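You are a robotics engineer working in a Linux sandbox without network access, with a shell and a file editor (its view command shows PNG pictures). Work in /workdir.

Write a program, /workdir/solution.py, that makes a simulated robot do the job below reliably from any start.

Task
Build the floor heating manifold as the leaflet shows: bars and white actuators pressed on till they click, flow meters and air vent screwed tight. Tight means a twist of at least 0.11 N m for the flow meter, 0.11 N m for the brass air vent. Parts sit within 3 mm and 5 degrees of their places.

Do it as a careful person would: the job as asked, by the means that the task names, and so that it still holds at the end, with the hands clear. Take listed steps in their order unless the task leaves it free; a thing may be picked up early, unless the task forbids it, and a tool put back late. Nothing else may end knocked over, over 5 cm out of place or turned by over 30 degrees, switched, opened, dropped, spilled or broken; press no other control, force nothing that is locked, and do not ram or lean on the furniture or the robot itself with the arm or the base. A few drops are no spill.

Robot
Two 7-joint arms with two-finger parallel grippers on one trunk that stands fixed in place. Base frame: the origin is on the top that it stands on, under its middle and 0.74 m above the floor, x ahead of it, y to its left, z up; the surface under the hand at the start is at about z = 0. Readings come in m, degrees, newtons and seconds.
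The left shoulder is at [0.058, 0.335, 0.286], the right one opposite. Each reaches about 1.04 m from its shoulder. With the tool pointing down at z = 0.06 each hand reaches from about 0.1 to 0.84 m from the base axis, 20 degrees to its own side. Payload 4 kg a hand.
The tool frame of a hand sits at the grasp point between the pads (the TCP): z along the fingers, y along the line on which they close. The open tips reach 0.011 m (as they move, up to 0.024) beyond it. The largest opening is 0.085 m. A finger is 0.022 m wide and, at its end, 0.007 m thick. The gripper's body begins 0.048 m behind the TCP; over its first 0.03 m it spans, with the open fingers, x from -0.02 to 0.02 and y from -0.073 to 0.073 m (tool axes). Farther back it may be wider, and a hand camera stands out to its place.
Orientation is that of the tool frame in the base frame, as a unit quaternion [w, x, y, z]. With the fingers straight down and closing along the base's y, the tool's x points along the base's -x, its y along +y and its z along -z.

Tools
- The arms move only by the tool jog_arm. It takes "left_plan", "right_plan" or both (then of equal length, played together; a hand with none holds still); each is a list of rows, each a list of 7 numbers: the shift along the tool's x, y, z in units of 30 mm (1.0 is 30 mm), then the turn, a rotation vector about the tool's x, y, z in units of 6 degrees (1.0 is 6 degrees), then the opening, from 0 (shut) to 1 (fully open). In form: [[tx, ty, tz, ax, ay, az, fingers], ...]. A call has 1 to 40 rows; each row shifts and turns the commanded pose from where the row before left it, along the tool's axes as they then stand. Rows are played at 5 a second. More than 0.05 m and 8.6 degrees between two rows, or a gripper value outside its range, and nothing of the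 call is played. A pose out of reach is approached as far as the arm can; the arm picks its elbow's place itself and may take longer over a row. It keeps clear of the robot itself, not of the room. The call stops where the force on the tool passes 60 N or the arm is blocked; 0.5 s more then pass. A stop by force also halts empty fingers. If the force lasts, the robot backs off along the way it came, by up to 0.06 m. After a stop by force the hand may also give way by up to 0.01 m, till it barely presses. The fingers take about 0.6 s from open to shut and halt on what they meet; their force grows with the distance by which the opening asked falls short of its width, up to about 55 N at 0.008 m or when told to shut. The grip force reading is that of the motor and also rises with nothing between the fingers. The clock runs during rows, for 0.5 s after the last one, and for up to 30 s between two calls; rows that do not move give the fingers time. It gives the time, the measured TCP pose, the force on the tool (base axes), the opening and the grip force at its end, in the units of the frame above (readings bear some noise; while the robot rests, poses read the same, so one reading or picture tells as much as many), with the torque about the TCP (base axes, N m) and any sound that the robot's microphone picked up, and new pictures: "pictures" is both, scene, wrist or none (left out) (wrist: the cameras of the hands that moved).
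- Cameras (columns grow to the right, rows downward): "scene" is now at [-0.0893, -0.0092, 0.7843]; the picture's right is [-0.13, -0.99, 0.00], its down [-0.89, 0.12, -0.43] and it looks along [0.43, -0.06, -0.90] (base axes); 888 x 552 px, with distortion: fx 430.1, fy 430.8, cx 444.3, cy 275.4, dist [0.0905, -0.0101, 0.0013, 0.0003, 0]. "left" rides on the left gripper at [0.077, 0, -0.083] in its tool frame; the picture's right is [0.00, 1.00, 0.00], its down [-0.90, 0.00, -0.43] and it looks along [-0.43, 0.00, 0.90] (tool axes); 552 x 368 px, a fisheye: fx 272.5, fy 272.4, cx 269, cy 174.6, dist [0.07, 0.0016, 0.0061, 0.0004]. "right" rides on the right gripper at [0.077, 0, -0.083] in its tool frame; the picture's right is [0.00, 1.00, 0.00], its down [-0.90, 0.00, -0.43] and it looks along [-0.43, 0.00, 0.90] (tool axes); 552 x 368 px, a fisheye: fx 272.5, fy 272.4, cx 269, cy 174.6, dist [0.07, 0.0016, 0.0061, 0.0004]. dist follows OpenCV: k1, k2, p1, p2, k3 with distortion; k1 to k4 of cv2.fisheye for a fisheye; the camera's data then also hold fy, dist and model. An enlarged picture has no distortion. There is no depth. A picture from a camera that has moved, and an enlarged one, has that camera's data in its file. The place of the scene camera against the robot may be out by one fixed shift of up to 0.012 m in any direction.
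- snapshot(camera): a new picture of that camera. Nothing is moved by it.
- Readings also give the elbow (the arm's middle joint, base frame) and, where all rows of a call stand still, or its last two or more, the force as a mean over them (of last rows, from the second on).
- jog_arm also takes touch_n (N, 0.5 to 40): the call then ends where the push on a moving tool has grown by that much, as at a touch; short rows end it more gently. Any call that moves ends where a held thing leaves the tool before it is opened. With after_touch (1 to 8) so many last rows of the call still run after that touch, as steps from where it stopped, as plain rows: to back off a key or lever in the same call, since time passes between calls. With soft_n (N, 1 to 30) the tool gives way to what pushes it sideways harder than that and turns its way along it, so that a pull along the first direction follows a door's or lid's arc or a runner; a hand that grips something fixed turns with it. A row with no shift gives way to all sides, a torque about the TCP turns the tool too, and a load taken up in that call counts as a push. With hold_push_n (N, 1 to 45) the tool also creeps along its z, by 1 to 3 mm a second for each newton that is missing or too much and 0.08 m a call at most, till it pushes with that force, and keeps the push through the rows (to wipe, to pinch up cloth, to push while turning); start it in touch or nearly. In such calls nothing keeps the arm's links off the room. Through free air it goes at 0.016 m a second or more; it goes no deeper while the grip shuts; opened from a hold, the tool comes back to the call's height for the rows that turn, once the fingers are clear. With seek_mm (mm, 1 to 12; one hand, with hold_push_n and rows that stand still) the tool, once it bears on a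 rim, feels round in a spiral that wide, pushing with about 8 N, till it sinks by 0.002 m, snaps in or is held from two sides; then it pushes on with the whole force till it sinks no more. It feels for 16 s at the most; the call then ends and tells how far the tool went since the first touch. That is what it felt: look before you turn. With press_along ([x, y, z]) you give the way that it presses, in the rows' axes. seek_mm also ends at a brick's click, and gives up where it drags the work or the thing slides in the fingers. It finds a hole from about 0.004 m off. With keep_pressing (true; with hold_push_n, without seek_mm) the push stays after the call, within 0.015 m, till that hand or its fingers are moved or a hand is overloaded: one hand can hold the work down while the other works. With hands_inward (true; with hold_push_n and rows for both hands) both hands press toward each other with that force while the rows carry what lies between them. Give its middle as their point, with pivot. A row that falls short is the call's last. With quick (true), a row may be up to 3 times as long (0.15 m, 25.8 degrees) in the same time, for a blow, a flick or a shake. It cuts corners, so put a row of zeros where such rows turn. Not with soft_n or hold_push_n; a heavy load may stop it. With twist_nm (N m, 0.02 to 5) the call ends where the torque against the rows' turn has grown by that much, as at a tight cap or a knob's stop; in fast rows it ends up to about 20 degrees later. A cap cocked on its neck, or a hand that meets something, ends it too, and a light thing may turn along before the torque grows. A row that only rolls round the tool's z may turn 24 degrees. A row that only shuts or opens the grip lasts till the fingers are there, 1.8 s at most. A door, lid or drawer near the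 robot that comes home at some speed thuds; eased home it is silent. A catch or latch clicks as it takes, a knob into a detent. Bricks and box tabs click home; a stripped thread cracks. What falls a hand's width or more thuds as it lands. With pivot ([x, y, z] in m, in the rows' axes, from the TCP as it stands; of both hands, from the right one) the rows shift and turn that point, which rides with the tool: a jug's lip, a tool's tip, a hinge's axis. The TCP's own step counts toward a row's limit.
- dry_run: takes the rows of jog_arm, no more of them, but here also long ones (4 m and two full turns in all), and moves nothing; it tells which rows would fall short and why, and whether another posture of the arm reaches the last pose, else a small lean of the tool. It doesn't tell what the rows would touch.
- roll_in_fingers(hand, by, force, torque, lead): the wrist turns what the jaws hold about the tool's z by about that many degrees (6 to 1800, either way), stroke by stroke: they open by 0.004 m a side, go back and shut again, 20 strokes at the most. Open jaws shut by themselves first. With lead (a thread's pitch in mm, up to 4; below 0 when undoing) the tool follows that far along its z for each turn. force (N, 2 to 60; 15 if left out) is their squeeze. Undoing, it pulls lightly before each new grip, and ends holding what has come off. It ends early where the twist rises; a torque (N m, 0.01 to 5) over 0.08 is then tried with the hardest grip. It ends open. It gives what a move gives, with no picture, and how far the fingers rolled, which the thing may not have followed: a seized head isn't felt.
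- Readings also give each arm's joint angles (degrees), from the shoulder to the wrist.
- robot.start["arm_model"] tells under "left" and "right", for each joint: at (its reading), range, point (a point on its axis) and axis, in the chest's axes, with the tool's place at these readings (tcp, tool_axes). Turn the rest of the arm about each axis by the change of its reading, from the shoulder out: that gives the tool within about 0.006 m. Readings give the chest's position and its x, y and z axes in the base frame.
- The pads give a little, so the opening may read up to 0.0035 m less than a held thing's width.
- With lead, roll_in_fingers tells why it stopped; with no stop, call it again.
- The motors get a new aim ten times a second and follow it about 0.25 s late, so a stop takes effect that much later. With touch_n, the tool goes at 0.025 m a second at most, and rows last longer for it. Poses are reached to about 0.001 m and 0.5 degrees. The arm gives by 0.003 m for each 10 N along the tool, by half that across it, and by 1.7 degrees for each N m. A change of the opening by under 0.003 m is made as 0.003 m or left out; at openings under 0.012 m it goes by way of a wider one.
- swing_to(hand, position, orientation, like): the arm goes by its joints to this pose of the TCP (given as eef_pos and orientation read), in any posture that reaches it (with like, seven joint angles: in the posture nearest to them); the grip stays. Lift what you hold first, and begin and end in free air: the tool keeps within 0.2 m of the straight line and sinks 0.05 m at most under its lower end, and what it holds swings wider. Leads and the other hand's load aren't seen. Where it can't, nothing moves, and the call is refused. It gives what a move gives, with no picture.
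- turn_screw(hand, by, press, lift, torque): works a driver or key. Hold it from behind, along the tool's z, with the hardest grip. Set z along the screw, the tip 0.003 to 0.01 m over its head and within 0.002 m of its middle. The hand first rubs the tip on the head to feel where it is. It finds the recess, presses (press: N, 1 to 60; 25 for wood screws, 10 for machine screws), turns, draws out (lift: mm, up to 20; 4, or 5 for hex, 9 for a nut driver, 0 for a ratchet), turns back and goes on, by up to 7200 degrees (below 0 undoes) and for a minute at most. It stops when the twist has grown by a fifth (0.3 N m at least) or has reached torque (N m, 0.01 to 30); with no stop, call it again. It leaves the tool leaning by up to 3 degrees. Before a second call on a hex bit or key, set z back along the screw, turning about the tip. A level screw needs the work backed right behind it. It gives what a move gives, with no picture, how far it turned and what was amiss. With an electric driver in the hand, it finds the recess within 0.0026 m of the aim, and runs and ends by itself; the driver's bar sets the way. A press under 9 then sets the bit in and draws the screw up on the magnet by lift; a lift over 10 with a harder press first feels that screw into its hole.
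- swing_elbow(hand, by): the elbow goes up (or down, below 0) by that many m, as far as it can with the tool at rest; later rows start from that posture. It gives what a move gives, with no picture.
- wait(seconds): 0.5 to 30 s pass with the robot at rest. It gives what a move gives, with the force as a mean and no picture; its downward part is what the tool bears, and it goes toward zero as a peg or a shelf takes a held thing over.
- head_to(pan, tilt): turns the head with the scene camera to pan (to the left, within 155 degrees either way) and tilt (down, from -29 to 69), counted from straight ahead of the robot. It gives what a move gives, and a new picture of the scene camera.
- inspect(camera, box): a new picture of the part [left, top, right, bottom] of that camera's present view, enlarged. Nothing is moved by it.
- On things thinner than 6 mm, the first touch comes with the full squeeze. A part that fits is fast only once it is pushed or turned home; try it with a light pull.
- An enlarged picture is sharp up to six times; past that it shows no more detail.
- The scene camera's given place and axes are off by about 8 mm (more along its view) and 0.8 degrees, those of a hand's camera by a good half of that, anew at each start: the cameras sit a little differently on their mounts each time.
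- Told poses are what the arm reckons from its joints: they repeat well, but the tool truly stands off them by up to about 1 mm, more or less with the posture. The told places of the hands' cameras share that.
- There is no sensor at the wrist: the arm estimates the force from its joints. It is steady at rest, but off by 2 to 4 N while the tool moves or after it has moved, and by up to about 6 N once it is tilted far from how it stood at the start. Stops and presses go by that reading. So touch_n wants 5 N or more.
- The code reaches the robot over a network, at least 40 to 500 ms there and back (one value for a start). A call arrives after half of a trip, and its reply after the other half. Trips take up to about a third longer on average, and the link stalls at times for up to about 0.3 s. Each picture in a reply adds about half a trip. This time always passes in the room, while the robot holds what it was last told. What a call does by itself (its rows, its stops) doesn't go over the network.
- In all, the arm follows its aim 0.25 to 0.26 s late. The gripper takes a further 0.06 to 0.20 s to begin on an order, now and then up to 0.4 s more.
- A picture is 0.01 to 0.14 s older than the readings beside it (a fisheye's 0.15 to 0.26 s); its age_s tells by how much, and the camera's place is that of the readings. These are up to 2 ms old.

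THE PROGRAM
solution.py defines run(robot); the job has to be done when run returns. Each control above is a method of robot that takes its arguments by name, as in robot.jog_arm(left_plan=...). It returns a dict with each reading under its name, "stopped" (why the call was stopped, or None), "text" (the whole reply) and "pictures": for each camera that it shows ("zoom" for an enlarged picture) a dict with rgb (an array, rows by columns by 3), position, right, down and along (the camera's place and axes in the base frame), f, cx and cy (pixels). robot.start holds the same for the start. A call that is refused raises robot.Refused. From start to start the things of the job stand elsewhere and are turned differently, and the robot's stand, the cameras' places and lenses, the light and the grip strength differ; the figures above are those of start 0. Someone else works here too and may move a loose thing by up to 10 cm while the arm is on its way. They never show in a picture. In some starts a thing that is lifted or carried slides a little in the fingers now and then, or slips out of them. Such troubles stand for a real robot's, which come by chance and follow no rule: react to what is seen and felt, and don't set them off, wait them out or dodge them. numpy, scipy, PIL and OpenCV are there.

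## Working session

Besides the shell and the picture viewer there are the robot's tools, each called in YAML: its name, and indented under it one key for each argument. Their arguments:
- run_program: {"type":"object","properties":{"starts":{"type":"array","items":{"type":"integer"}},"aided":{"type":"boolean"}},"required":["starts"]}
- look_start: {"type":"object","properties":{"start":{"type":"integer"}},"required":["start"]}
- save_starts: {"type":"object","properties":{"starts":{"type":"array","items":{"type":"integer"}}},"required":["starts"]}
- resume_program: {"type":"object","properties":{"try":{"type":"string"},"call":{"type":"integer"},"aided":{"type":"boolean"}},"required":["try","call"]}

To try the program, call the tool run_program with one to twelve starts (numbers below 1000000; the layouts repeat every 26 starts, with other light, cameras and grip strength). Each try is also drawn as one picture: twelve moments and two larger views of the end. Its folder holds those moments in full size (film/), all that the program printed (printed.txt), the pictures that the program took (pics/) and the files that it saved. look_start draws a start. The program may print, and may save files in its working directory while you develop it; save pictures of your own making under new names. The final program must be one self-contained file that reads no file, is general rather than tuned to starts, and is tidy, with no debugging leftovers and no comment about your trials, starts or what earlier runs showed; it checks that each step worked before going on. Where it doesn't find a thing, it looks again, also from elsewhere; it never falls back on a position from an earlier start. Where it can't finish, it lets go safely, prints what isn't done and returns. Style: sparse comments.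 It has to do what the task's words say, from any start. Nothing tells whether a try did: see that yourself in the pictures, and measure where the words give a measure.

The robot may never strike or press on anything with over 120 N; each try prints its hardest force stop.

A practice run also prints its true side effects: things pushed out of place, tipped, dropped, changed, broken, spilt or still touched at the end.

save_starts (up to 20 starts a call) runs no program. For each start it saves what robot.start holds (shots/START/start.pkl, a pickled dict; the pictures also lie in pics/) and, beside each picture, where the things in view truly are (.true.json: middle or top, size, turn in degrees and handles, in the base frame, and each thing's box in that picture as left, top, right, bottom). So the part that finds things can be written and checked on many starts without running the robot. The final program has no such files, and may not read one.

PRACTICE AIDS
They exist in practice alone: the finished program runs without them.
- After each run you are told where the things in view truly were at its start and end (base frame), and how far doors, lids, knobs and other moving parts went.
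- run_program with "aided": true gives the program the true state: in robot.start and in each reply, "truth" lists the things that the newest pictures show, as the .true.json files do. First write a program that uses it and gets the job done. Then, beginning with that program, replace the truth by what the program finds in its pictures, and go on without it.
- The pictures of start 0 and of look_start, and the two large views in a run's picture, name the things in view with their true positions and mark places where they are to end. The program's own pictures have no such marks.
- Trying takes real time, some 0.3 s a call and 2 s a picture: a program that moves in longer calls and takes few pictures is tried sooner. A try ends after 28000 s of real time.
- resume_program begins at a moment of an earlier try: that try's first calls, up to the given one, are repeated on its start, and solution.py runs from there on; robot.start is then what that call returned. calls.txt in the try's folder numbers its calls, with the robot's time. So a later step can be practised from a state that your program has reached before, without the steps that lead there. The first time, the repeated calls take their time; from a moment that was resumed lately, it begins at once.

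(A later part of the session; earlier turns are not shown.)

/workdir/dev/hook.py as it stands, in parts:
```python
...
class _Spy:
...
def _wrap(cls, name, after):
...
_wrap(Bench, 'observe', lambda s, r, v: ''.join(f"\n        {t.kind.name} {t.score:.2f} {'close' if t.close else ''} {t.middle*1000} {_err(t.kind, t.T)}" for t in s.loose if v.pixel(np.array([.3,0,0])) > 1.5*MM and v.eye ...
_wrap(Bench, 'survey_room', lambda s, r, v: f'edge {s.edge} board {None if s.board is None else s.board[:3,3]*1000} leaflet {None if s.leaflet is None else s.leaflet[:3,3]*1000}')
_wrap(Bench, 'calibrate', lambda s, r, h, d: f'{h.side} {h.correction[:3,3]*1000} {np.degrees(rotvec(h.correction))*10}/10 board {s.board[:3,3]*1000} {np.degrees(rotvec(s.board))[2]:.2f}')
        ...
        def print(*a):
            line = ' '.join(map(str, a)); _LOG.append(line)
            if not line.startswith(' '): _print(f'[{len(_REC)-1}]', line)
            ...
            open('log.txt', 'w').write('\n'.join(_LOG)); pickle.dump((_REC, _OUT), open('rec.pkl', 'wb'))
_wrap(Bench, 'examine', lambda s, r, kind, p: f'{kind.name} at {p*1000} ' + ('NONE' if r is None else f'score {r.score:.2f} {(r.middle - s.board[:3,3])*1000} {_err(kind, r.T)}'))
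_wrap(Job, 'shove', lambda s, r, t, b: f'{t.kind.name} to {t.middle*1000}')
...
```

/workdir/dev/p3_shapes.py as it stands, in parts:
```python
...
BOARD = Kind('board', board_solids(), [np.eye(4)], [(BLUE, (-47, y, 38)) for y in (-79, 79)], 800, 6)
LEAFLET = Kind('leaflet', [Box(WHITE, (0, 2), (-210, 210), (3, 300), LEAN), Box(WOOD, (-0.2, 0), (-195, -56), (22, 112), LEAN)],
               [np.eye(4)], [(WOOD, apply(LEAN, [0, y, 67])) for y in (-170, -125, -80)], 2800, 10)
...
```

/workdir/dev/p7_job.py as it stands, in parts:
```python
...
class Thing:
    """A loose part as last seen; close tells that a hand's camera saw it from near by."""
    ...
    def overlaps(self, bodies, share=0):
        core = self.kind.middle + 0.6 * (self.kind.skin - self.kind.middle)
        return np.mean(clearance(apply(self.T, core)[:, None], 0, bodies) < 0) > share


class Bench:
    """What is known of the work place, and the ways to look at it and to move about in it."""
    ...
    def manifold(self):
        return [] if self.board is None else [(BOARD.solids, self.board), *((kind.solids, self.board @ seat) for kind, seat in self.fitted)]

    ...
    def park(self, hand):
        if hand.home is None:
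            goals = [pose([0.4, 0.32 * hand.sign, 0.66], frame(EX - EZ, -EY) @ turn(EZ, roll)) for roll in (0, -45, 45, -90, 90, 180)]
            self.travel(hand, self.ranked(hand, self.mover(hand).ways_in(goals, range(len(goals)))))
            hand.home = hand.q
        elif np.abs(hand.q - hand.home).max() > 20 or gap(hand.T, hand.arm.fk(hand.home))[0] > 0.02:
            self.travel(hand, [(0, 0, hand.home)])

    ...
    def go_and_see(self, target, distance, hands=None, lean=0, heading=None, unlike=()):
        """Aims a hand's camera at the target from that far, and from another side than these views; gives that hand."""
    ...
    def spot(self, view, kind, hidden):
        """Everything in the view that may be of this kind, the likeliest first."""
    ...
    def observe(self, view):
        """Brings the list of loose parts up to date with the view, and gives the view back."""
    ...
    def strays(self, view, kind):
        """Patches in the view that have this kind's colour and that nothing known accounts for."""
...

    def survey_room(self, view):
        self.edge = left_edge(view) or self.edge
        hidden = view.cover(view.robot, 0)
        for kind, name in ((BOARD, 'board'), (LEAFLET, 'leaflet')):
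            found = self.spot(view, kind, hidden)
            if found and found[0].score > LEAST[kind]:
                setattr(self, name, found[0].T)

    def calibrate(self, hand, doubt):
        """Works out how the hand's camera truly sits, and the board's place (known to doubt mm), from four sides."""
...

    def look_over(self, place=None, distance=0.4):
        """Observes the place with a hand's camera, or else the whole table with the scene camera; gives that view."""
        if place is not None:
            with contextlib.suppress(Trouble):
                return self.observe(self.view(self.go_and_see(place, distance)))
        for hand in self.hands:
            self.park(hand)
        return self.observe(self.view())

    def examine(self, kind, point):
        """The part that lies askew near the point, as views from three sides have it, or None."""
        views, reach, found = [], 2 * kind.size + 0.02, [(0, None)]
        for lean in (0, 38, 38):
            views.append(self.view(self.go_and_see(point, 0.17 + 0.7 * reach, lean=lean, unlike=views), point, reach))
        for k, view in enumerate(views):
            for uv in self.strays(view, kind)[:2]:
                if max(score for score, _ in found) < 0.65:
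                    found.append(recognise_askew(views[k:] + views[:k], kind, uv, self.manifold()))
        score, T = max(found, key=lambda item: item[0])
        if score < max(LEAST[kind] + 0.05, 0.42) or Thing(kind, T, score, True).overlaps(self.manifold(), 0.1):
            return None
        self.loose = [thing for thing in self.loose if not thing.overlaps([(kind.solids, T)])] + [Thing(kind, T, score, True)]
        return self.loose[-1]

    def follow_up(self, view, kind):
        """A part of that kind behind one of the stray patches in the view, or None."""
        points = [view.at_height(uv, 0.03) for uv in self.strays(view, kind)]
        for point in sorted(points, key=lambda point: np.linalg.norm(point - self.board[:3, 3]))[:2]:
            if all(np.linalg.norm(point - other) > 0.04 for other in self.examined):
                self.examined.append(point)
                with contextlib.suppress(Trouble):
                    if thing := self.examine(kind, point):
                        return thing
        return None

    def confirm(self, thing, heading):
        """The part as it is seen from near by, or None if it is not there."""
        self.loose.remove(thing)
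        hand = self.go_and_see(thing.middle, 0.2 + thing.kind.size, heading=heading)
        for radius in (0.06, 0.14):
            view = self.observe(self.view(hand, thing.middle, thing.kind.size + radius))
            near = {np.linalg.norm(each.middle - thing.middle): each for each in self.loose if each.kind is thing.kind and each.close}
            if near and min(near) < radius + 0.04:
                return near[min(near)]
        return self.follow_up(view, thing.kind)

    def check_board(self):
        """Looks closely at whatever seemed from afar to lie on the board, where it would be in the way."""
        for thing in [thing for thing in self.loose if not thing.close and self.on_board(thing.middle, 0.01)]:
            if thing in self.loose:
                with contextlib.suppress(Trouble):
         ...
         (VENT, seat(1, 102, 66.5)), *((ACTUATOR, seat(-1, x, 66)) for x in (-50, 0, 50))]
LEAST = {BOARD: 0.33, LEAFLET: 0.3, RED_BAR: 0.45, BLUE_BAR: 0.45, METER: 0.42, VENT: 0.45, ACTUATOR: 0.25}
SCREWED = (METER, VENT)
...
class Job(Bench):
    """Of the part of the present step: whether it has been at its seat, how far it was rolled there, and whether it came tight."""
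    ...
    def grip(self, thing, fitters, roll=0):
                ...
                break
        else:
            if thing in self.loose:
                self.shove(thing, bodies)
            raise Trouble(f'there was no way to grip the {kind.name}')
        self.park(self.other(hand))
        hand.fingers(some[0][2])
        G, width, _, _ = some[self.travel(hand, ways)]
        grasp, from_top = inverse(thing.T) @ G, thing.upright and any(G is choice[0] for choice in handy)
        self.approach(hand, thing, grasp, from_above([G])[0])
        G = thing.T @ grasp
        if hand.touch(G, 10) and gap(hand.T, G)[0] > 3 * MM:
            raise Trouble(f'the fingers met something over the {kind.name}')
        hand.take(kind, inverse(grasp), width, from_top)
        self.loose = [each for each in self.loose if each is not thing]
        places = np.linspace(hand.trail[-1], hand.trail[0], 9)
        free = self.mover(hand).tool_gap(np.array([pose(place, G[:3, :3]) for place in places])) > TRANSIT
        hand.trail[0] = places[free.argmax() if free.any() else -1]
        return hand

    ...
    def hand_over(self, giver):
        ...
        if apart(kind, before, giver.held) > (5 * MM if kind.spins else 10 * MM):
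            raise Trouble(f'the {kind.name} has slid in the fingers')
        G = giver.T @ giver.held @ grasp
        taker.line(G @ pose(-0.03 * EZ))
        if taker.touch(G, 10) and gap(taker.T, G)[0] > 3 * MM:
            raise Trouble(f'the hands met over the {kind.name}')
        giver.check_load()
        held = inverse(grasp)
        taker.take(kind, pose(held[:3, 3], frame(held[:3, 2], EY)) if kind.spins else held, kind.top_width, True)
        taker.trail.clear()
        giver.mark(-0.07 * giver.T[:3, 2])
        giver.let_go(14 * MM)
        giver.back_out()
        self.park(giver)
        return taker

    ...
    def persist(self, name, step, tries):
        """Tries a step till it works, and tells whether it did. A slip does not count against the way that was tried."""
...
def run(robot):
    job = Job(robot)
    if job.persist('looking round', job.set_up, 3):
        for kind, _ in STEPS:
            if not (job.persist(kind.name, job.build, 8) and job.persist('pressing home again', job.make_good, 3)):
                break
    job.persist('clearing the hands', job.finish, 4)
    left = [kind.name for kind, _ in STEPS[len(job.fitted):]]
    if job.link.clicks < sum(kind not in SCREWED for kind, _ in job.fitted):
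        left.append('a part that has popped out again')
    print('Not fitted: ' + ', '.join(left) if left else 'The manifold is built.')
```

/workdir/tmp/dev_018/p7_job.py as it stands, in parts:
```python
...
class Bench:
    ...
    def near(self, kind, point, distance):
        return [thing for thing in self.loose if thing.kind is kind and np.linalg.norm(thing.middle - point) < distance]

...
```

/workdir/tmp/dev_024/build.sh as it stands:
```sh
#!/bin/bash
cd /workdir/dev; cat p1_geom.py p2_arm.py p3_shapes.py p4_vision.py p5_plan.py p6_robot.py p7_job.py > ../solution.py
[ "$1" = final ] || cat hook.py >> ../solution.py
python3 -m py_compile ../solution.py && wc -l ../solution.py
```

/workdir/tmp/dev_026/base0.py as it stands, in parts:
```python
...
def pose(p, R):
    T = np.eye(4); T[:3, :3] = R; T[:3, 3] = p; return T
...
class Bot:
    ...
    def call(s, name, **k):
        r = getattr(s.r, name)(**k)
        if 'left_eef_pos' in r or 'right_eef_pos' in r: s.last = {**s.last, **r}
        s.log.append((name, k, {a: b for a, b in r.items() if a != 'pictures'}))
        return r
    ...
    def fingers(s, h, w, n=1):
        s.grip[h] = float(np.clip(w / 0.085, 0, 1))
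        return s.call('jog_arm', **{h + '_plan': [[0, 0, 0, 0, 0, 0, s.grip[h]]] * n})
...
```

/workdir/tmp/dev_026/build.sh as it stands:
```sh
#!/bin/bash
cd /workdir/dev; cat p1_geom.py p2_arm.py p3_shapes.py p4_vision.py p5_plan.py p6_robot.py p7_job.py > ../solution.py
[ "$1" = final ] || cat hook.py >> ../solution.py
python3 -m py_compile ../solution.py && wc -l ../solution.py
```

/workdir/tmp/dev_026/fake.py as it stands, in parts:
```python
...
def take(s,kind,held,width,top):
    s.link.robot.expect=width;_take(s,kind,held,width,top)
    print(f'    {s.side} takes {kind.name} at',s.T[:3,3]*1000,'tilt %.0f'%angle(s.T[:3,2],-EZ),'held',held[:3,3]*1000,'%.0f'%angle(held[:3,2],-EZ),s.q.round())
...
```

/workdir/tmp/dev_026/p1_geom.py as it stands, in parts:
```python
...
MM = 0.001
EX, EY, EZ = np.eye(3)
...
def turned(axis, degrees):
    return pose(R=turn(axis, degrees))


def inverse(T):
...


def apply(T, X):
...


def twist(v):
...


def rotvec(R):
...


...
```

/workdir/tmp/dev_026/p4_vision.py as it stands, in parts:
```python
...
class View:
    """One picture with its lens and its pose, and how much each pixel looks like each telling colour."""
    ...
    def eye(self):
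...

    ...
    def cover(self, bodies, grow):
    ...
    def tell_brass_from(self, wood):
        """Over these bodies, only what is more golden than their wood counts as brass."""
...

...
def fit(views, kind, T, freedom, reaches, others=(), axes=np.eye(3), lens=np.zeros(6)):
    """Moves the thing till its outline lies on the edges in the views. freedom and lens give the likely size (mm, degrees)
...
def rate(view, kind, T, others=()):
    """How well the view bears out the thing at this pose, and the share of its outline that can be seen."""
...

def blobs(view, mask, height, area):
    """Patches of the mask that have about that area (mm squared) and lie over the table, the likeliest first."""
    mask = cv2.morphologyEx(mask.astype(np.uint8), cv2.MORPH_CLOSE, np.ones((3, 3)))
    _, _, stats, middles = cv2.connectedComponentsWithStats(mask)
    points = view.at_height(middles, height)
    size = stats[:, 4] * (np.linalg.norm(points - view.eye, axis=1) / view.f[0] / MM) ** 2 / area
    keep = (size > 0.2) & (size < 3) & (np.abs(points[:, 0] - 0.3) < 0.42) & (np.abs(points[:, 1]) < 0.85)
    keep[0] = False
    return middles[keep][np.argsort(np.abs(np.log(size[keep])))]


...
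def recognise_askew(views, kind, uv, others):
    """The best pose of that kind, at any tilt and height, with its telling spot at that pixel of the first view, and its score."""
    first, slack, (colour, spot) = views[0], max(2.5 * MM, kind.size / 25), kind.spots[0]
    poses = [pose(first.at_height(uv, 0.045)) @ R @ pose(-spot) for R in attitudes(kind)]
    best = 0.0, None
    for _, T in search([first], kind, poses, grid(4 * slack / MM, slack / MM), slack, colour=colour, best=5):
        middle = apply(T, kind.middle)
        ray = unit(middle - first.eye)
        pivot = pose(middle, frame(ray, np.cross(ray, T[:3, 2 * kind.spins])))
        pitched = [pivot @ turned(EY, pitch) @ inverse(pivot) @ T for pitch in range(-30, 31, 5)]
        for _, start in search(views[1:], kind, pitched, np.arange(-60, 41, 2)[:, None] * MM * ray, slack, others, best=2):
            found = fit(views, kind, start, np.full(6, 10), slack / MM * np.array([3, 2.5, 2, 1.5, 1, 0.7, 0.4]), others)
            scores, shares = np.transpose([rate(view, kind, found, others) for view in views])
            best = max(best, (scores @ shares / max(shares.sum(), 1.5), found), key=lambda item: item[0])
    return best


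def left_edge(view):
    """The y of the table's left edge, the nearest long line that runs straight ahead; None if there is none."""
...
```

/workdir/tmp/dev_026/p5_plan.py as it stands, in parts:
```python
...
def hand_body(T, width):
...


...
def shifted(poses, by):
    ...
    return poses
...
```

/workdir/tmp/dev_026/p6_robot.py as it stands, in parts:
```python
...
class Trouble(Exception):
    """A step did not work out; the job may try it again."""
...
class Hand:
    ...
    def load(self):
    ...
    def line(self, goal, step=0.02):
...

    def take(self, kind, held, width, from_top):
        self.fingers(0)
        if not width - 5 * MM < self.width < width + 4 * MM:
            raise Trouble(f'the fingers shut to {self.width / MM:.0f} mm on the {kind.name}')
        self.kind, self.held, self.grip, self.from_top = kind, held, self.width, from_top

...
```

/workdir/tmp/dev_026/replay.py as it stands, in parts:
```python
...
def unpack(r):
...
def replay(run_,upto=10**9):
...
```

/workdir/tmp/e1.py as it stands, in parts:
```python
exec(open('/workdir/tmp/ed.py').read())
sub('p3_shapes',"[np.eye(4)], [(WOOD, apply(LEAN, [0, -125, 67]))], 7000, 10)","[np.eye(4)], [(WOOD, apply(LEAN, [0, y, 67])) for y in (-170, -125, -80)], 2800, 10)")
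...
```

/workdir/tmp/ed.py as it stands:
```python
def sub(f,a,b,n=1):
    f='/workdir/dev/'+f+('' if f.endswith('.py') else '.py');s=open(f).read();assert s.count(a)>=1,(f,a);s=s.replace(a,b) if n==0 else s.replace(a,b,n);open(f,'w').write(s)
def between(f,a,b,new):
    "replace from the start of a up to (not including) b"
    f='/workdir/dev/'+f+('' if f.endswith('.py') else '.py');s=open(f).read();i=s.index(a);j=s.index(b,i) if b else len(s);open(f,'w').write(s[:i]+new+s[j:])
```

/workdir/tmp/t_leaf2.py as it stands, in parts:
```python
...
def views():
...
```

View /workdir/tmp/m.png

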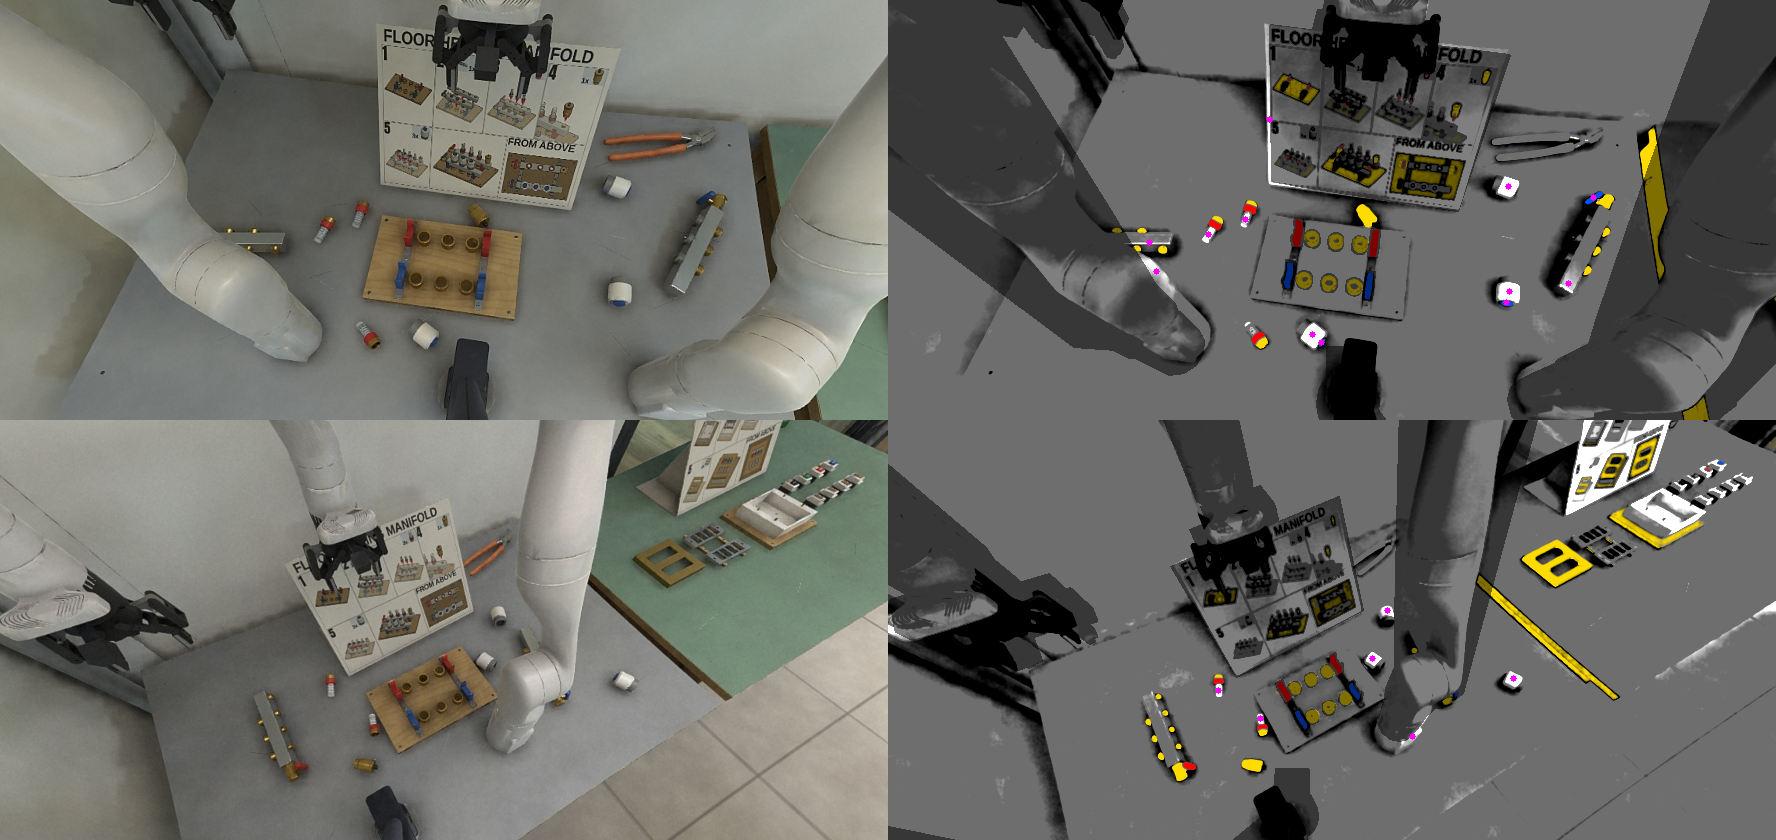

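```bash
cd /workdir; cat > tmp/t_cal0.py <<'E'
exec(open('/workdir/dev/replay.py').read())
out=[]
for f in sorted(glob.glob('/workdir/runs/*/rec.pkl')):
    rec,V=pickle.load(open(f,'rb'))
    C=[o for o in V if o['by']=='calibrate'][-8:]
    last=[o for o in V if o['by']=='set_up'][-1]
    if len(C)==8: out.append((f.split('/')[-2],C,last['board'],{s:last['hands'][s]['correction'] for s in ('left','right')},rec[0][2]))
pickle.dump(out,open('/workdir/tmp/cals.pkl','wb'));print(len(out))
A=np.array([[*c[:3,3]*1000,*np.degrees(rotvec(c))] for o in out for c in o[3].values()]);print(A.std(0)*10,np.abs(A).max(0)*10)
E
OPENBLAS_NUM_THREADS=1 python3 tmp/t_cal0.py
cat > tmp/t_cal.py <<'E'
exec(open('/workdir/dev/replay.py').read())
D=pickle.load(open('/workdir/tmp/cals.pkl','rb'));rng=np.random.default_rng(int(sys.argv[1]));K=float(sys.argv[2])
cal=[c.cell_contents for c in Bench.calibrate.__closure__ if getattr(c.cell_contents,'__name__','')=='calibrate'][0]
bad=0;n=0
for name,C,board,corr,start in D[int(sys.argv[1])%2::2]*int(sys.argv[3]):
    class R: pass
    R.start=unpack(start);R.Refused=Refused
    j=Job(R);e=rng.normal(size=3)*[17,13,.6]*K;j.board=pose([e[0]*MM,e[1]*MM,0])@board@turned(EZ,e[2]);j.leaflet=pose([.5,0,0])
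    it=iter(C);E={s:twist(rng.normal(size=6)*np.array([4.5*MM]*3+[np.radians(.45)]*3)*K) for s in corr}
    def view(hand,target,radius):
        o=next(it);p=dict(o['pic']);p['rgb']=cv2.imdecode(p['rgb'],1)
        T=o['T']@inverse(o['hands'][hand.side]['correction'])@corr[hand.side]@E[hand.side]
        p.update(position=T[:3,3],along=T[:3,2],down=T[:3,1],right=T[:3,0])
        g=hand_body(o['hands'][hand.side]['T'],o['hands'][hand.side]['width'])
        v=View(p,hand.correction,[(g[0][:2]+g[0][6:],g[1])]);v.tell_brass_from([(BOARD.solids[:1],j.board)]);return v
    j.view=view;j.go_and_see=lambda *a:None;res=''
    try:
        for hand,d in zip(j.hands,(10,1)): cal(j,hand,d)
    except Trouble as t: res='TROUBLE '+hand.side
    be=np.abs((j.board-board)[:3,3]).max()*1000;ce=[np.abs((E[h.side]@h.correction)[:3,3]).max()*1000 for h in j.hands]
    n+=1
    if res or be>1 or max(ce)>2.5: bad+=1;print(name,'scene',e,'L',E['left'][:3,3]*1000,'R',E['right'][:3,3]*1000,f'-> board {be:.1f} cams {ce[0]:.1f} {ce[1]:.1f}',res,flush=True)
print('bad',bad,'of',n)
E
export OPENBLAS_NUM_THREADS=1; (timeout 500 python3 tmp/t_cal.py 0 1.6 2 > tmp/a.txt 2>&1 &  timeout 500 python3 tmp/t_cal.py 1 1.6 2 > tmp/b.txt 2>&1; wait); cat tmp/a.txt tmp/b.txt
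```

```text
23
[32.2 24.4 43.4  3.3  3.   3.7] [ 66.9  64.8 110.2   6.4   7.3   9.4]
021_start12 scene [-8.5 30.3  1.9] L [13.   9.5  2.6] R [-9.3  2.8  3.1] -> board 37.7 cams 11.5 9.3 TROUBLE left
025_start1009 scene [-35.9 -13.8   0.9] L [ 0.4 14.4  1.4] R [-9.2  4.5  4.2] -> board 13.3 cams 12.5 9.2 TROUBLE left
026_start1012 scene [-34.8 -14.8   0.6] L [-16.2   2.8  -4.2] R [ 5.  -5.5 10.2] -> board 13.6 cams 10.3 10.2 TROUBLE left
026_start1016 scene [28.3 29.2  1.1] L [-17.    8.8   2.4] R [  2.3  -2.6 -13.7] -> board 12.2 cams 13.7 13.7 TROUBLE left
026_start1018 scene [-7.9  1.7 -0.8] L [ -3.7  -0.1 -10.7] R [-17.3   3.7  -2.1] -> board 1.2 cams 0.0 17.6 TROUBLE right
026_start1020 scene [-1.4  1.8 -1.4] L [11.9  6.6  7.7] R [  4.4  -1.1 -10.6] -> board 10.9 cams 13.1 10.6 TROUBLE left
018_start12 scene [ -5.6 -21.7   0.6] L [-1.4 -3.1  3.7] R [ -3.4 -14.   -9.4] -> board 0.7 cams 0.0 22.5 TROUBLE right
019_start20 scene [ 44.7 -26.7  -0.6] L [-3.4  4.2 -4.8] R [ 5.8 -3.4  1.2] -> board 11.6 cams 2.5 5.8 TROUBLE left
020_start20 scene [ 3.7 48.1 -0.8] L [ 4.2 -1.4  4.1] R [ 22.1  -0.6 -14.5] -> board 24.6 cams 0.9 22.1 TROUBLE left
021_start12 scene [37.  20.8 -0.1] L [-3.4 -7.2 -5. ] R [ -9.   -8.5 -12.7] -> board 1.4 cams 0.0 17.1 TROUBLE right
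025_start1004 scene [35.3 -7.2  0.8] L [-3.5 12.7  1.4] R [-8.8  1.5 -0.3] -> board 14.3 cams 11.2 8.8 TROUBLE left
025_start1009 scene [ 23.2 -13.9   0.2] L [-6.  16.9 -5.1] R [-0.   5.5 -4.4] -> board 12.9 cams 12.7 5.5 TROUBLE left
026_start1010 scene [75.  21.7 -0.8] L [-9.6 -7.  -0.2] R [10.2  3.3 -2.7] -> board 95.2 cams 2.0 10.2 TROUBLE left
026_start1014 scene [32.7 13.3  0.5] L [-27.2   1.9  -0.2] R [ 3.  -1.9 -3.3] -> board 25.2 cams 21.9 3.3 TROUBLE left
bad 14 of 24
018_start13 scene [ 9.4 17.1  0.3] L [-9.4  6.5  3.2] R [2.1 0.2 3.9] -> board 6.7 cams 9.3 3.9 TROUBLE left
020_start12 scene [16.3  0.8 -0.3] L [-5.6 -1.9  0.1] R [-19.5 -13.6  -1.3] -> board 1.4 cams 0.0 25.0 TROUBLE right
020_start25 scene [ 57.6 -23.1  -0.4] L [14.7  4.7  4.8] R [ 0.8 -8.8 -4.9] -> board 23.4 cams 18.0 8.8 TROUBLE left
026_start1013 scene [ 10.4 -18.2  -1.5] L [12.6 -0.8 -5. ] R [ 0.2  0.1 -5.1] -> board 6.4 cams 9.8 5.1 TROUBLE left
026_start1015 scene [ 41.5 -31.7  -2.4] L [ 4.4 18.3 -7.2] R [-3.6 -2.5  3.8] -> board 11.3 cams 8.2 3.8 TROUBLE left
020_start12 scene [13.4  3.4 -0.9] L [20.7  6.3 -8.2] R [ 1.2 -3.3  8.8] -> board 15.6 cams 13.9 8.8 TROUBLE left
020_start25 scene [-44.   23.1   0.2] L [ 3.9 -7.7 13.2] R [-4.8 -0.2 -9.1] -> board 11.9 cams 9.9 9.1 TROUBLE left
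025_start1006 scene [-14.3 -26.3   0.5] L [-8.2 -5.4  2.6] R [  3.    1.9 -10.2] -> board 50.1 cams 0.2 10.2 TROUBLE left
026_start1004 scene [ 2.6 -3.7  0.2] L [-11.6  13.   -4.3] R [ 2.3 -2.4 -0.4] -> board 13.0 cams 13.8 2.4 TROUBLE left
026_start1013 scene [-17.    6.9  -2.4] L [22.3 -5.  -5.3] R [ 4.5  6.2 -3.2] -> board 17.3 cams 15.5 6.2 TROUBLE left
026_start1019 scene [ -3.1 -29.1  -0. ] L [-12.   10.   -0.6] R [-1.6 -7.5 -6.6] -> board 37.5 cams 13.1 7.5 TROUBLE left
bad 11 of 22
```

```bash
cd /workdir; cat > tmp/e2.py <<'E'
exec(open('/workdir/tmp/ed.py').read())
between('p7_job','    def survey_room(self, view):','    def look_over(self','''    def locate(self, view, kind):
        """The pose of the board or the leaflet in the view."""
        found = self.spot(view, kind, view.cover(view.robot, 0))
        if not found or found[0].score < LEAST[kind] - 0.03 * self.attempt:
            raise Trouble(f'the {kind.name} is not to be seen')
        return found[0].T

    def calibrate(self, hand, first):
        """Works out how the hand's camera truly sits, and the board's place, from four sides."""
        views, seen, hand.correction = [], [], np.eye(4)
        for heading, distance in ((0, 0.33), (90, 0.21), (180, 0.21), (-90, 0.33)):
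            middle = apply(self.board, BOARD.middle)
            self.go_and_see(middle, distance, [hand], 20, heading)
            views.append(self.view(hand, middle, 0.6 * distance))
            seen.append(self.locate(views[-1], BOARD))
            if first and len(seen) == 1:
                self.board, self.leaflet = seen[0], seen[0] @ inverse(self.board) @ self.leaflet
        # An offset of the camera turns with the hand, which tells it from an error in the board's place.
        effects = np.vstack([np.hstack([np.eye(2), -view.T[:2, :2]]) for view in views])
        x, y, *offset = np.linalg.lstsq(effects, np.ravel([T[:2, 3] for T in seen]), rcond=None)[0]
        for view in views:
            view.T = view.T @ pose([*offset, 0])
        T, doubt = (pose([x, y, 0], self.board[:3, :3]), 10) if first else (self.board, 1)
        for reaches in ([12, 9, 6, 4], [6, 4, 2.5, 1.5, 1], [2.5, 1.5, 1]):
            T = fit(views, BOARD, T, [doubt, doubt, 0, 0, 0, doubt / 5], reaches, lens=[4, 4, 4, 0.5, 0.5, 0.5])
        if min(rate(view, BOARD, T)[0] for view in views) < LEAST[BOARD]:
            raise Trouble(f'the views of the {hand.side} camera do not agree on the board')
        self.board, hand.correction = T, inverse(views[0].told) @ views[0].T

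    def set_up(self):
        self.edge = left_edge(self.view()) or self.edge
        for hand in self.hands:
            hand.line(shifted(hand.T, max(0, 0.41 - hand.T[2, 3]) * EZ))
        for hand in self.hands:
            self.park(hand)
        self.link.call('head_to', pan=(0, -8, 8)[self.attempt % 3], tilt=62 - 2 * self.attempt)
        scene = self.view()
        self.edge = left_edge(scene) or self.edge
        self.board = rough = self.locate(scene, BOARD)
        self.leaflet = self.locate(scene, LEAFLET)
        for hand in self.hands:
            self.calibrate(hand, hand is self.hands[0])
        self.park(self.hands[1])
        scene = self.view()
        scene.T = self.board @ inverse(rough) @ scene.T
        fit([scene], BOARD, self.board, np.zeros(6), [10, 6, 4, 3], lens=[8, 8, 8, 0.6, 0.6, 0.6])
        self.scene_correction = inverse(scene.told) @ scene.T
        self.edge, self.leaflet = left_edge(scene) or self.edge, self.locate(scene, LEAFLET)
        self.observe(scene)

''')
sub('p7_job','LEAFLET: 0.3,','LEAFLET: 0.37,')
sub('p7_job',"job.persist('looking round', job.set_up, 3)","job.persist('looking round', job.set_up, 4)")
s=open('/workdir/dev/hook.py').read()
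i=s.index("_wrap(Bench, 'survey_room'");j=s.index('\n',i)
s=s[:i]+"_wrap(Bench, 'locate', lambda s, r, v, k: f'{k.name} {r[:3,3]*1000} score {rate(v, k, r)[0]:.2f} edge {s.edge}')"+s[j:]
open('/workdir/dev/hook.py','w').write(s)
E
python3 tmp/e2.py; sed -i 's/zip(j.hands,(10,1))/zip(j.hands,(True,False))/; s/j.view=view;/j.view=view;j.locate=lambda v,k:loc(j,v,k);/' tmp/t_cal.py
sed -i "s/^bad=0;n=0/bad=0;n=0;SC=[];ER=[]\nloc0=[c.cell_contents for c in Bench.locate.__closure__ if getattr(c.cell_contents,'__name__','')=='locate'][0]\ndef loc(j,v,k):\n    T=loc0(j,v,k);SC.append(rate(v,k,T)[0]);return T/; s/^    n+=1/    n+=1;ER.append([be,*ce])/; s/^print('bad',bad,'of',n)/print('bad',bad,'of',n,np.percentile(SC,[0,2,10,50])*100,np.percentile(ER,[50,90],axis=0)*10,time.process_time()\/n)/; s/res='TROUBLE '+hand.side/res='TROUBLE '+hand.side+str(t)/" tmp/t_cal.py
export OPENBLAS_NUM_THREADS=1; (timeout 570 python3 tmp/t_cal.py 0 1.6 1 > tmp/a.txt 2>&1 &  timeout 570 python3 tmp/t_cal.py 1 1.6 1 > tmp/b.txt 2>&1; wait); cat tmp/a.txt tmp/b.txt
```

```text
020_start20 scene [-27.5  -4.4  -0.2] L [3.9 1.5 2.6] R [10.8 -9.1 10.9] -> board 0.5 cams 0.0 10.9 TROUBLE rightthe board is not to be seen
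025_start1004 scene [-11.9 -24.3   1.7] L [-3.6  2.4 -1.9] R [-15.9   0.4   4.9] -> board 0.2 cams 0.0 15.9 TROUBLE rightthe board is not to be seen
026_start1010 scene [-7.8 32.7 -0.4] L [-5.3  1.8  7.4] R [-10.1   3.6   7.1] -> board 7.8 cams 7.4 10.1 TROUBLE leftthe board is not to be seen
026_start1012 scene [-34.8 -14.8   0.6] L [-16.2   2.8  -4.2] R [ 5.  -5.5 10.2] -> board 0.4 cams 0.0 10.2 TROUBLE rightthe board is not to be seen
026_start1016 scene [28.3 29.2  1.1] L [-17.    8.8   2.4] R [  2.3  -2.6 -13.7] -> board 14.9 cams 17.0 13.7 TROUBLE leftthe board is not to be seen
026_start1018 scene [-7.9  1.7 -0.8] L [ -3.7  -0.1 -10.7] R [-17.3   3.7  -2.1] -> board 6.1 cams 10.7 17.3 TROUBLE leftthe board is not to be seen
026_start1020 scene [-1.4  1.8 -1.4] L [11.9  6.6  7.7] R [  4.4  -1.1 -10.6] -> board 0.6 cams 0.0 10.6 TROUBLE rightthe board is not to be seen
bad 7 of 12 [34.1 34.7 37.3 52.1] [[  3.    0.3 101.6]
 [ 76.8 103.7 156.5]] 29.70627753233333
021_start17 scene [ 2.6  0.7 -0.5] L [4.3 6.4 2.3] R [ 6.3 -7.7  6.6] -> board 1.0 cams 0.0 7.7 TROUBLE rightthe board is not to be seen
026_start1011 scene [23.8  5.3 -0.1] L [ -1.9   7.6 -16.2] R [ 2.4 -4.7  6.2] -> board 23.8 cams 16.2 6.2 TROUBLE leftthe board is not to be seen
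026_start1015 scene [ 41.5 -31.7  -2.4] L [ 4.4 18.3 -7.2] R [-3.6 -2.5  3.8] -> board 18.5 cams 18.3 3.8 TROUBLE leftthe board is not to be seen
026_start1019 scene [ 22.7 -12.3  -1. ] L [-6.5 -2.8 11.7] R [-0.   6.5 -1.7] -> board 8.0 cams 11.7 6.5 TROUBLE leftthe board is not to be seen
bad 4 of 11 [33.  35.3 39.8 53. ] [[  0.1   0.2   0.6]
 [185.3 162.1  64.8]] 30.275791193545455
```

```bash
cd /workdir; cat > tmp/e3.py <<'E'
exec(open('/workdir/tmp/ed.py').read())
sub('p7_job','''    def locate(self, view, kind):
        """The pose of the board or the leaflet in the view."""
        found = self.spot(view, kind, view.cover(view.robot, 0))
        if not found or found[0].score < LEAST[kind] - 0.03 * self.attempt:''','''    def locate(self, view, kind, leniency=0):
        """The pose of the board or the leaflet in the view."""
        found = self.spot(view, kind, view.cover(view.robot, 0))
        if not found or found[0].score < LEAST[kind] - leniency - 0.03 * self.attempt:''')
sub('p7_job','seen.append(self.locate(views[-1], BOARD))','seen.append(self.locate(views[-1], BOARD, 0.15))')
sub('hook',"lambda s, r, v, k: f'{k.name} {r[:3,3]","lambda s, r, v, k, *a: f'{k.name} {r[:3,3]")
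E
python3 tmp/e3.py; sed -i 's/j.locate=lambda v,k:loc(j,v,k);/j.locate=lambda v,k,a:loc(j,v,k,a);LOG=[];/; s/^def loc(j,v,k):/def loc(j,v,k,a):/; s/T=loc0(j,v,k);SC.append(rate(v,k,T)\[0\])/T=loc0(j,v,k,a);SC.append(rate(v,k,T)[0]);LOG.append(f"{SC[-1]:.2f} {(T-board)[:2,3]*1000} {np.degrees(rotvec(inverse(board)@T))[2]:.0f}")/; s/,res,flush=True)/,res,LOG[-4:],flush=True)/' tmp/t_cal.py
export OPENBLAS_NUM_THREADS=1; (timeout 570 python3 tmp/t_cal.py 0 1.6 1 > tmp/a.txt 2>&1 &  timeout 570 python3 tmp/t_cal.py 1 1.6 1 > tmp/b.txt 2>&1; wait); cat tmp/a.txt tmp/b.txt
```

```text
bad 0 of 12 [24.7 26.3 31.3 47.4] [[0.1 0.2 0.3]
 [0.1 0.4 0.9]] 37.537111192000005
bad 0 of 11 [24.6 25.8 32.2 48.8] [[0.1 0.1 0.3]
 [0.2 0.2 0.7]] 38.21942243254546
```

```bash
cd /workdir; cat > tmp/e4.py <<'E'
exec(open('/workdir/tmp/ed.py').read())
sub('p6_robot','''    def take(self, kind, held, width, from_top):
        self.fingers(0)
        if not width - 5 * MM < self.width < width + 4 * MM:''','''    def take(self, kind, held, widths, from_top):
        self.fingers(0)
        if not min(widths) - 3 * MM < self.width < max(widths) + 4 * MM:''')
sub('p7_job','''        grasp, from_top = inverse(thing.T) @ G, thing.upright and any(G is choice[0] for choice in handy)''',
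'''        grasp, spare = inverse(thing.T) @ G, not any(G is choice[0] for choice in handy)''')
sub('p7_job','''        hand.take(kind, inverse(grasp), width, from_top)''',
'''        hand.take(kind, inverse(grasp), [width, kind.width, kind.top_width] if spare else [width], thing.upright and not spare)''')
sub('p7_job','''if kind.spins else held, kind.top_width, True)''','''if kind.spins else held, [kind.top_width], True)''')
E
python3 tmp/e4.py; export OPENBLAS_NUM_THREADS=1; (timeout 570 python3 tmp/t_cal.py 2 1.6 1 > tmp/a.txt 2>&1 &  timeout 570 python3 tmp/t_cal.py 3 1.6 1 > tmp/b.txt 2>&1; wait); cat tmp/a.txt tmp/b.txt; grep -n -v 'travel\|^        \|refit_board\|observe $' runs/026_start1004/log.txt | cut -c1-170 | grep -A28 'air vent: the air vent slipped' | head -70
```

```text
bad 0 of 12 [29.1 30.2 32.  44.3] [[0.1 0.2 0.4]
 [0.2 0.7 0.9]] 37.959007040416665
bad 0 of 11 [23.5 27.1 32.5 49. ] [[0.1 0.2 0.5]
 [0.2 0.5 1. ]] 38.578561158363634
201:air vent: the air vent slipped out of the fingers
209:  [378] 1171s cpu 0.5 confirm air vent 1.69 at [347.2  38.5  14.7] -> 0.86
211:  [384] 1180s cpu 0.2 approach air vent err [-0.2 -0.  -0.3] tilt 88.0/88 F [ 1.6 -1.2  0.2]
212:  [386] 1185s cpu 0.9 grip left w 28.8 p [12.  -0.  14.3] axis [-57.3  -0.   -0. ]
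213:  [389] 1187s cpu 0.3 check_held left w 28.8 p [11.8  0.1 13.5] axis [-57.3  -0.3   0.7] score 0.74 err [ 0.  -0.2  0.5] tilt 88.7/88
215:  [394] 1200s cpu 0.3 check_held left w 28.8 p [11.8  0.1 13.5] axis [-57.3  -0.2   0.9] score 0.66 err [ 0.1  0.5 -1. ] tilt 30.6/30
217:  [399] 1208s cpu 0.9 check_held left w 28.8 p [11.5  0.2 13.9] axis [-57.3   0.    0.8] score 0.66 err [ 0.4 -0.2 -0.7] tilt 30.4/30
219:  [406] 1224s cpu 4.6 hand_over right w 30.4 p [ 0.   0.  52.1] axis [ -0.   -0.  -57.3] at [340.6 -15.9 136.9]
220:      [408] swing_to heard: thud stopped (right hand): the held thing left the tool; the commanded pose is now the measured one
222:  [408] set_on FAILED the air vent slipped out of the fingers
223:  [408] build FAILED the air vent slipped out of the fingers
224:air vent: the air vent slipped out of the fingers
227:  [411] 1236s cpu 0.6 on_seat NONE
233:  [420] 1258s cpu 1.3 examine air vent at [ 313.4 -197.2   30. ] NONE
237:  [430] 1278s cpu 4.0 examine air vent at [ 452.  -797.5   30. ] NONE
248:  [443] 1311s cpu 5.2 examine air vent at [ 425.9 -165.5   30. ] score 0.72 [192.9  73.7  23.4] err [ 0.  -0.1  0.4] tilt 138.5/139
250:  [450] 1331s cpu 0.3 approach air vent err [-0.   0.2  0.4] tilt 138.5/139 F [ 1.4 -2.   0.4]
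251:  [452] grip FAILED the fingers shut to 29 mm on the air vent
252:  [452] build FAILED the fingers shut to 29 mm on the air vent
253:air vent: the fingers shut to 29 mm on the air vent
257:  [460] 1354s cpu 0.7 on_seat NONE
261:  [463] 1360s cpu 0.7 confirm air vent 0.72 at [ 438.  -150.8   23.4] -> 0.47
263:  [478] 1388s cpu 0.2 approach air vent err [-9.7 -0.4  3.2] tilt 0.0/142 F [-0.8  1.3  0. ]
264:  [480] 1392s cpu 0.5 grip right w 27.3 p [ 0.   0.  52.1] axis [  0.    0.  -57.3]
265:  [483] 1395s cpu 0.3 check_held right w 27.3 p [-5.9 -0.1 49.3] axis [ 16.    0.4 -55. ] score 0.47 err [-11.9   0.2   7. ] tilt 16.2/141
267:  [486] 1399s cpu 0.4 check_held right w 27.3 p [-5.2 -0.1 48.7] axis [ 15.7   0.4 -55.1] score 0.43 err [-4.5  8.2 10.9] tilt 0.3/125
268:  [488] 1401s cpu 0.3 check_held right w 27.3 p [-4.6 -0.1 49.1] axis [ 14.8   0.2 -55.3] score 0.44 err [-4.8  8.5 10.3] tilt 0.9/125
270:      [490] jog_arm stopped in row 4 (right hand): the force on the tool changed by as much as was asked; the commanded pose now lies on the row's line, as far along 
271:      [491] jog_arm stopped in row 10 (right hand): the held thing left the tool; the commanded pose is now the measured one
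272:  [492] set_on FAILED the air vent stands 12 mm over its seat
273:  [492] build FAILED the air vent stands 12 mm over its seat
274:air vent: the air vent stands 12 mm over its seat
275:air vent: the air vent slipped out of the fingers
276:      [495] swing_to heard: thud, thud, thud
279:  [498] 1421s cpu 0.7 on_seat NONE
285:  [517] 1459s cpu 0.9 examine air vent at [ 161.3 -820.1   30. ] NONE
326:  [606] build FAILED no air vent is to be found
327:air vent: no air vent is to be found
330:  [609] 1659s cpu 0.7 on_seat NONE
374:  [672] build FAILED no air vent is to be found
375:air vent: no air vent is to be found
378:  [674] 1809s cpu 0.7 on_seat NONE
389:  [698] 1854s cpu 1.0 examine air vent at [ 460.8 -806.4   30. ] NONE
411:  [757] 1982s cpu 9.1 examine air vent at [ 321.9 -236.7   30. ] NONE
415:  [772] 2019s cpu 1.7 examine air vent at [ 319.3 -175.9   30. ] NONE
430:  [799] build FAILED no air vent is to be found
431:air vent: no air vent is to be found
434:  [802] 2088s cpu 0.7 on_seat NONE
477:  [867] build FAILED no air vent is to be found
478:air vent: no air vent is to be found
481:  [869] 2244s cpu 0.7 on_seat NONE
493:  [895] 2299s cpu 9.7 examine air vent at [ 319.1 -262.6   30. ] NONE
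526:  [965] build FAILED no air vent is to be found
527:air vent: no air vent is to be found
530:  [968] 2473s cpu 0.7 on_seat NONE
544:  [991] 2525s cpu 5.6 examine air vent at [ 325.4 -200.7   30. ] NONE
581:  [1074] build FAILED no air vent is to be found
582:air vent: no air vent is to be found
583:Not fitted: air vent, actuator, actuator, actuator
584:calls 1074 cpu 329 wall 2801
```

```bash
cd /workdir; grep -n "def take" -A4 dev/p6_robot.py; grep -n "hand.take\|taker.take" dev/p7_job.py; cat > tmp/e5.py <<'E'
exec(open('/workdir/tmp/ed.py').read())
between('p7_job','    def examine(self, kind, point):','    def follow_up(self','''    def examine(self, kind, point, guess=None):
        """The part near the point, which may lie askew, as views from three sides have it; or None."""
        views, reach, found = [], 2 * kind.size + 0.02, [(0, None)]
        for lean in (0, 38, 38):
            views.append(self.view(self.go_and_see(point, 0.17 + 0.7 * reach, lean=lean, unlike=views), point, reach))
        if guess is not None:
            T = fit(views, kind, guess, [3, 3, 0, 0, 0, 3], [5, 3, 2, 1.2], self.manifold())
            found.append((rate_all(views, kind, T, self.manifold()) + 0.02, T))
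        for k, view in enumerate(views):
            for uv in self.strays(view, kind)[:2]:
                if max(score for score, _ in found) < 0.65:
                    found.append(recognise_askew(views[k:] + views[:k], kind, uv, self.manifold()))
        score, T = max(found, key=lambda item: item[0])
        if score < max(LEAST[kind] + 0.05, 0.42) or Thing(kind, T, score, True).overlaps(self.manifold(), 0.1):
            return None
        self.loose = [thing for thing in self.loose if not thing.overlaps([(kind.solids, T)])] + [Thing(kind, T, score, True)]
        return self.loose[-1]

''')
sub('p7_job','''            if near and min(near) < radius + 0.04:
                return near[min(near)]
''','''            if near and min(near) < radius + 0.04:
                thing = near[min(near)]
                if thing.score < 0.58:
                    thing.close = False
                    with contextlib.suppress(Trouble):
                        return self.examine(thing.kind, thing.middle, thing.T) or thing
                return thing
''')
sub('p4_vision','''            scores, shares = np.transpose([rate(view, kind, found, others) for view in views])
            best = max(best, (scores @ shares / max(shares.sum(), 1.5), found), key=lambda item: item[0])
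''','''            best = max(best, (rate_all(views, kind, found, others), found), key=lambda item: item[0])
''')
sub('p4_vision','''def blobs(view''','''def rate_all(views, kind, T, others):
    scores, shares = np.transpose([rate(view, kind, T, others) for view in views])
    return scores @ shares / max(shares.sum(), 1.5)


def blobs(view''')
sub('hook',"lambda s, r, kind, p: f'{kind.name} at","lambda s, r, kind, p, *a: f'{kind.name} at")
E
python3 tmp/e5.py; dev/build.sh; cat dev/fake.py | head -70; grep -h ' confirm ' runs/02[0-6]*/log.txt | grep -- '->' | awk '{print $(NF)}' | sort -n | awk '{a[NR]=$1} END {print NR, a[1],a[2],a[3],a[5],a[10],a[20],a[int(NR/2)]}'
```

```text
120:    def take(self, kind, held, widths, from_top):
121-        self.fingers(0)
122-        if not min(widths) - 3 * MM < self.width < max(widths) + 4 * MM:
123-            raise Trouble(f'the fingers shut to {self.width / MM:.0f} mm on the {kind.name}')
124-        self.kind, self.held, self.grip, self.from_top = kind, held, self.width, from_top
434:        hand.take(kind, inverse(grasp), [width, kind.width, kind.top_width] if spare else [width], thing.upright and not spare)
494:        taker.take(kind, pose(held[:3, 3], frame(held[:3, 2], EY)) if kind.spins else held, [kind.top_width], True)
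2096 ../solution.py
# kinematic stand-in for the robot: catches plain errors and planning failures; vision is replaced by the layout's truth
import sys,pickle,json,time
src=''.join(open(f'/workdir/dev/{f}.py').read() for f in 'p1_geom p2_arm p3_shapes p4_vision p5_plan p6_robot p7_job'.split())
exec(compile(src,'/workdir/solution.py','exec'))
np.set_printoptions(suppress=True,precision=1,linewidth=200)
NAMES={'red manifold bar':RED_BAR,'blue manifold bar':BLUE_BAR,'flow meter':METER,'valve actuator':ACTUATOR,'brass air vent':VENT}

class Refused(Exception): pass
class Fake:
    Refused=Refused
    def __init__(s,i):
        s.start=pickle.load(open(f'/workdir/shots/{i}/start.pkl','rb'));s.st={k:v for k,v in s.start.items() if k!='pictures'}
        s.arm={h:Arm(s.start['arm_model'][h],pose(s.start['chest position'])) for h in('left','right')};s.n=0;s.expect=0;s.deg=0
    def put(s,h,q):
        T=s.arm[h].fk(q);s.st.update({h+'_joint angles':q,h+'_eef_pos':T[:3,3],h+'_orientation':np.roll(Rotation.from_matrix(T[:3,:3]).as_quat(),1)})
    def reply(s,**k): s.n+=1;return {**s.st,'stopped':None,**k}
    def swing_to(s,hand,position,orientation,like):
        s.deg+=np.abs(np.array(like)-s.st[hand+'_joint angles']).max()
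        for h in s.job.hands:
            if h.side==hand and h.kind: s.high.append(max(apply(h.arm.fk(q)@h.held,h.kind.middle)[2] for q in np.linspace(h.q,like,5))*1000)
        s.put(hand,np.array(like));return s.reply()
    def head_to(s,pan,tilt): s.st['head pan, tilt']=[pan,tilt];return s.reply()
    def jog_arm(s,left_plan=None,right_plan=None,**o):
        h='left' if left_plan else 'right';rows=left_plan or right_plan;a=s.arm[h];q=np.array([s.st[h+'_joint angles']],float);T=a.fk(q[0]);stop=None
        for r in rows:
            assert np.linalg.norm(r[:3])*.03<=.05 and np.linalg.norm(r[3:6])*6<=8.6 and 0<=r[6]<=1,r
            T=T@pose(np.array(r[:3])*.03,rotation(np.radians(np.array(r[3:6])*6)));q,ok=a.track(q,T)
            if a.room(q)[0]<0: print('      JOINT LIMIT',h,q.round());stop='limit';break
        s.put(h,q[0]);s.st[h+'_wrist_force']=[0,0,0];g=rows[-1][6]*.085
        if g>0 or s.expect: s.st[h+'_grip_width']=g or s.expect;s.expect=0
        return s.reply(heard='snap' if o.get('hold_push_n') else None,stopped=stop)
    def roll_in_fingers(s,**k): return s.reply(**{'fingers rolled':abs(k['by']),'stopped':'torque asked for'})
def layout(i):
    F,th,e=pickle.load(open(f'/workdir/tmp/lay{i}.pkl','rb'));L=[]
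    for t in th:
        k=NAMES.get(t['name'])
        if k:
            T=turned(EZ,t['yaw']+180*(k in(VENT,ACTUATOR)))@k.rests[(0 if t['tilt']>40 else -1)]
            m=apply(T,k.middle if k.spins else [-.005,0,.001]);T=pose([*(t['centre']-m)[:2],0])@T;L.append(Thing(k,T,1,True))
    t=([t for t in th if 'leaf' in t['name']]+[dict(centre=[.58,e-.625,0],yaw=-90)])[0];lf=pose([*t['centre'][:2],0],turn(EZ,t['yaw']+90))@pose([-.0965,0,0])
    B=[T for n,T in F if n=='board'][0];d=[];w=[]
    for n,T in F:
        k=[k for k in PARTS if k.name==n]
        if k:
            m=apply(T,k[0].middle);x=min((t.middle-m for t in L if t.kind is k[0]),key=np.linalg.norm)
            if np.linalg.norm(x)<.03: d.append(x);w.append(1/(.01+np.linalg.norm(m-B[:3,3])**2))
    return e,pose((B[:3,3]+np.average(d,0,w))*[1,1,0]),lf,L
class Dry(Job):
    def view(s,*a): return None
    def survey_room(s,v): s.edge,s.board,s.leaflet,s.loose=s.lay
    def set_up(s):
        s.edge=s.lay[0]
        for hand in s.hands: hand.line(shifted(hand.T,max(0,.41-hand.T[2,3])*EZ))
        for hand in s.hands: s.park(hand)
        s.link.call('head_to',pan=0,tilt=62);s.survey_room(0)
        for hand in s.hands:
            for heading in (0,90,180,270): s.go_and_see(apply(s.board,BOARD.middle),.33,[hand],20,heading)
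    def find(s,kind):
        ts=[t for t in s.loose if t.kind is kind]
        if not ts: raise KeyError
        t=max(ts,key=lambda t:t.score+RANDOM.random());s.go_and_see(t.middle,.2+kind.size);return t
    def check_held(s,*a): pass
    def approach(s,hand,thing,grasp,vias):
        for via in vias: hand.line(shifted(thing.T@grasp,via));hand.mark()
    def refit_board(s,*a): return s.board
    def look_over(s,*a): pass
    def on_seat(s,*a): return None
    def height(s,*a): return 0
_take=Hand.take
def take(s,kind,held,width,top):
119 0.47 0.67 0.68 0.71 0.74 0.77 0.88
```

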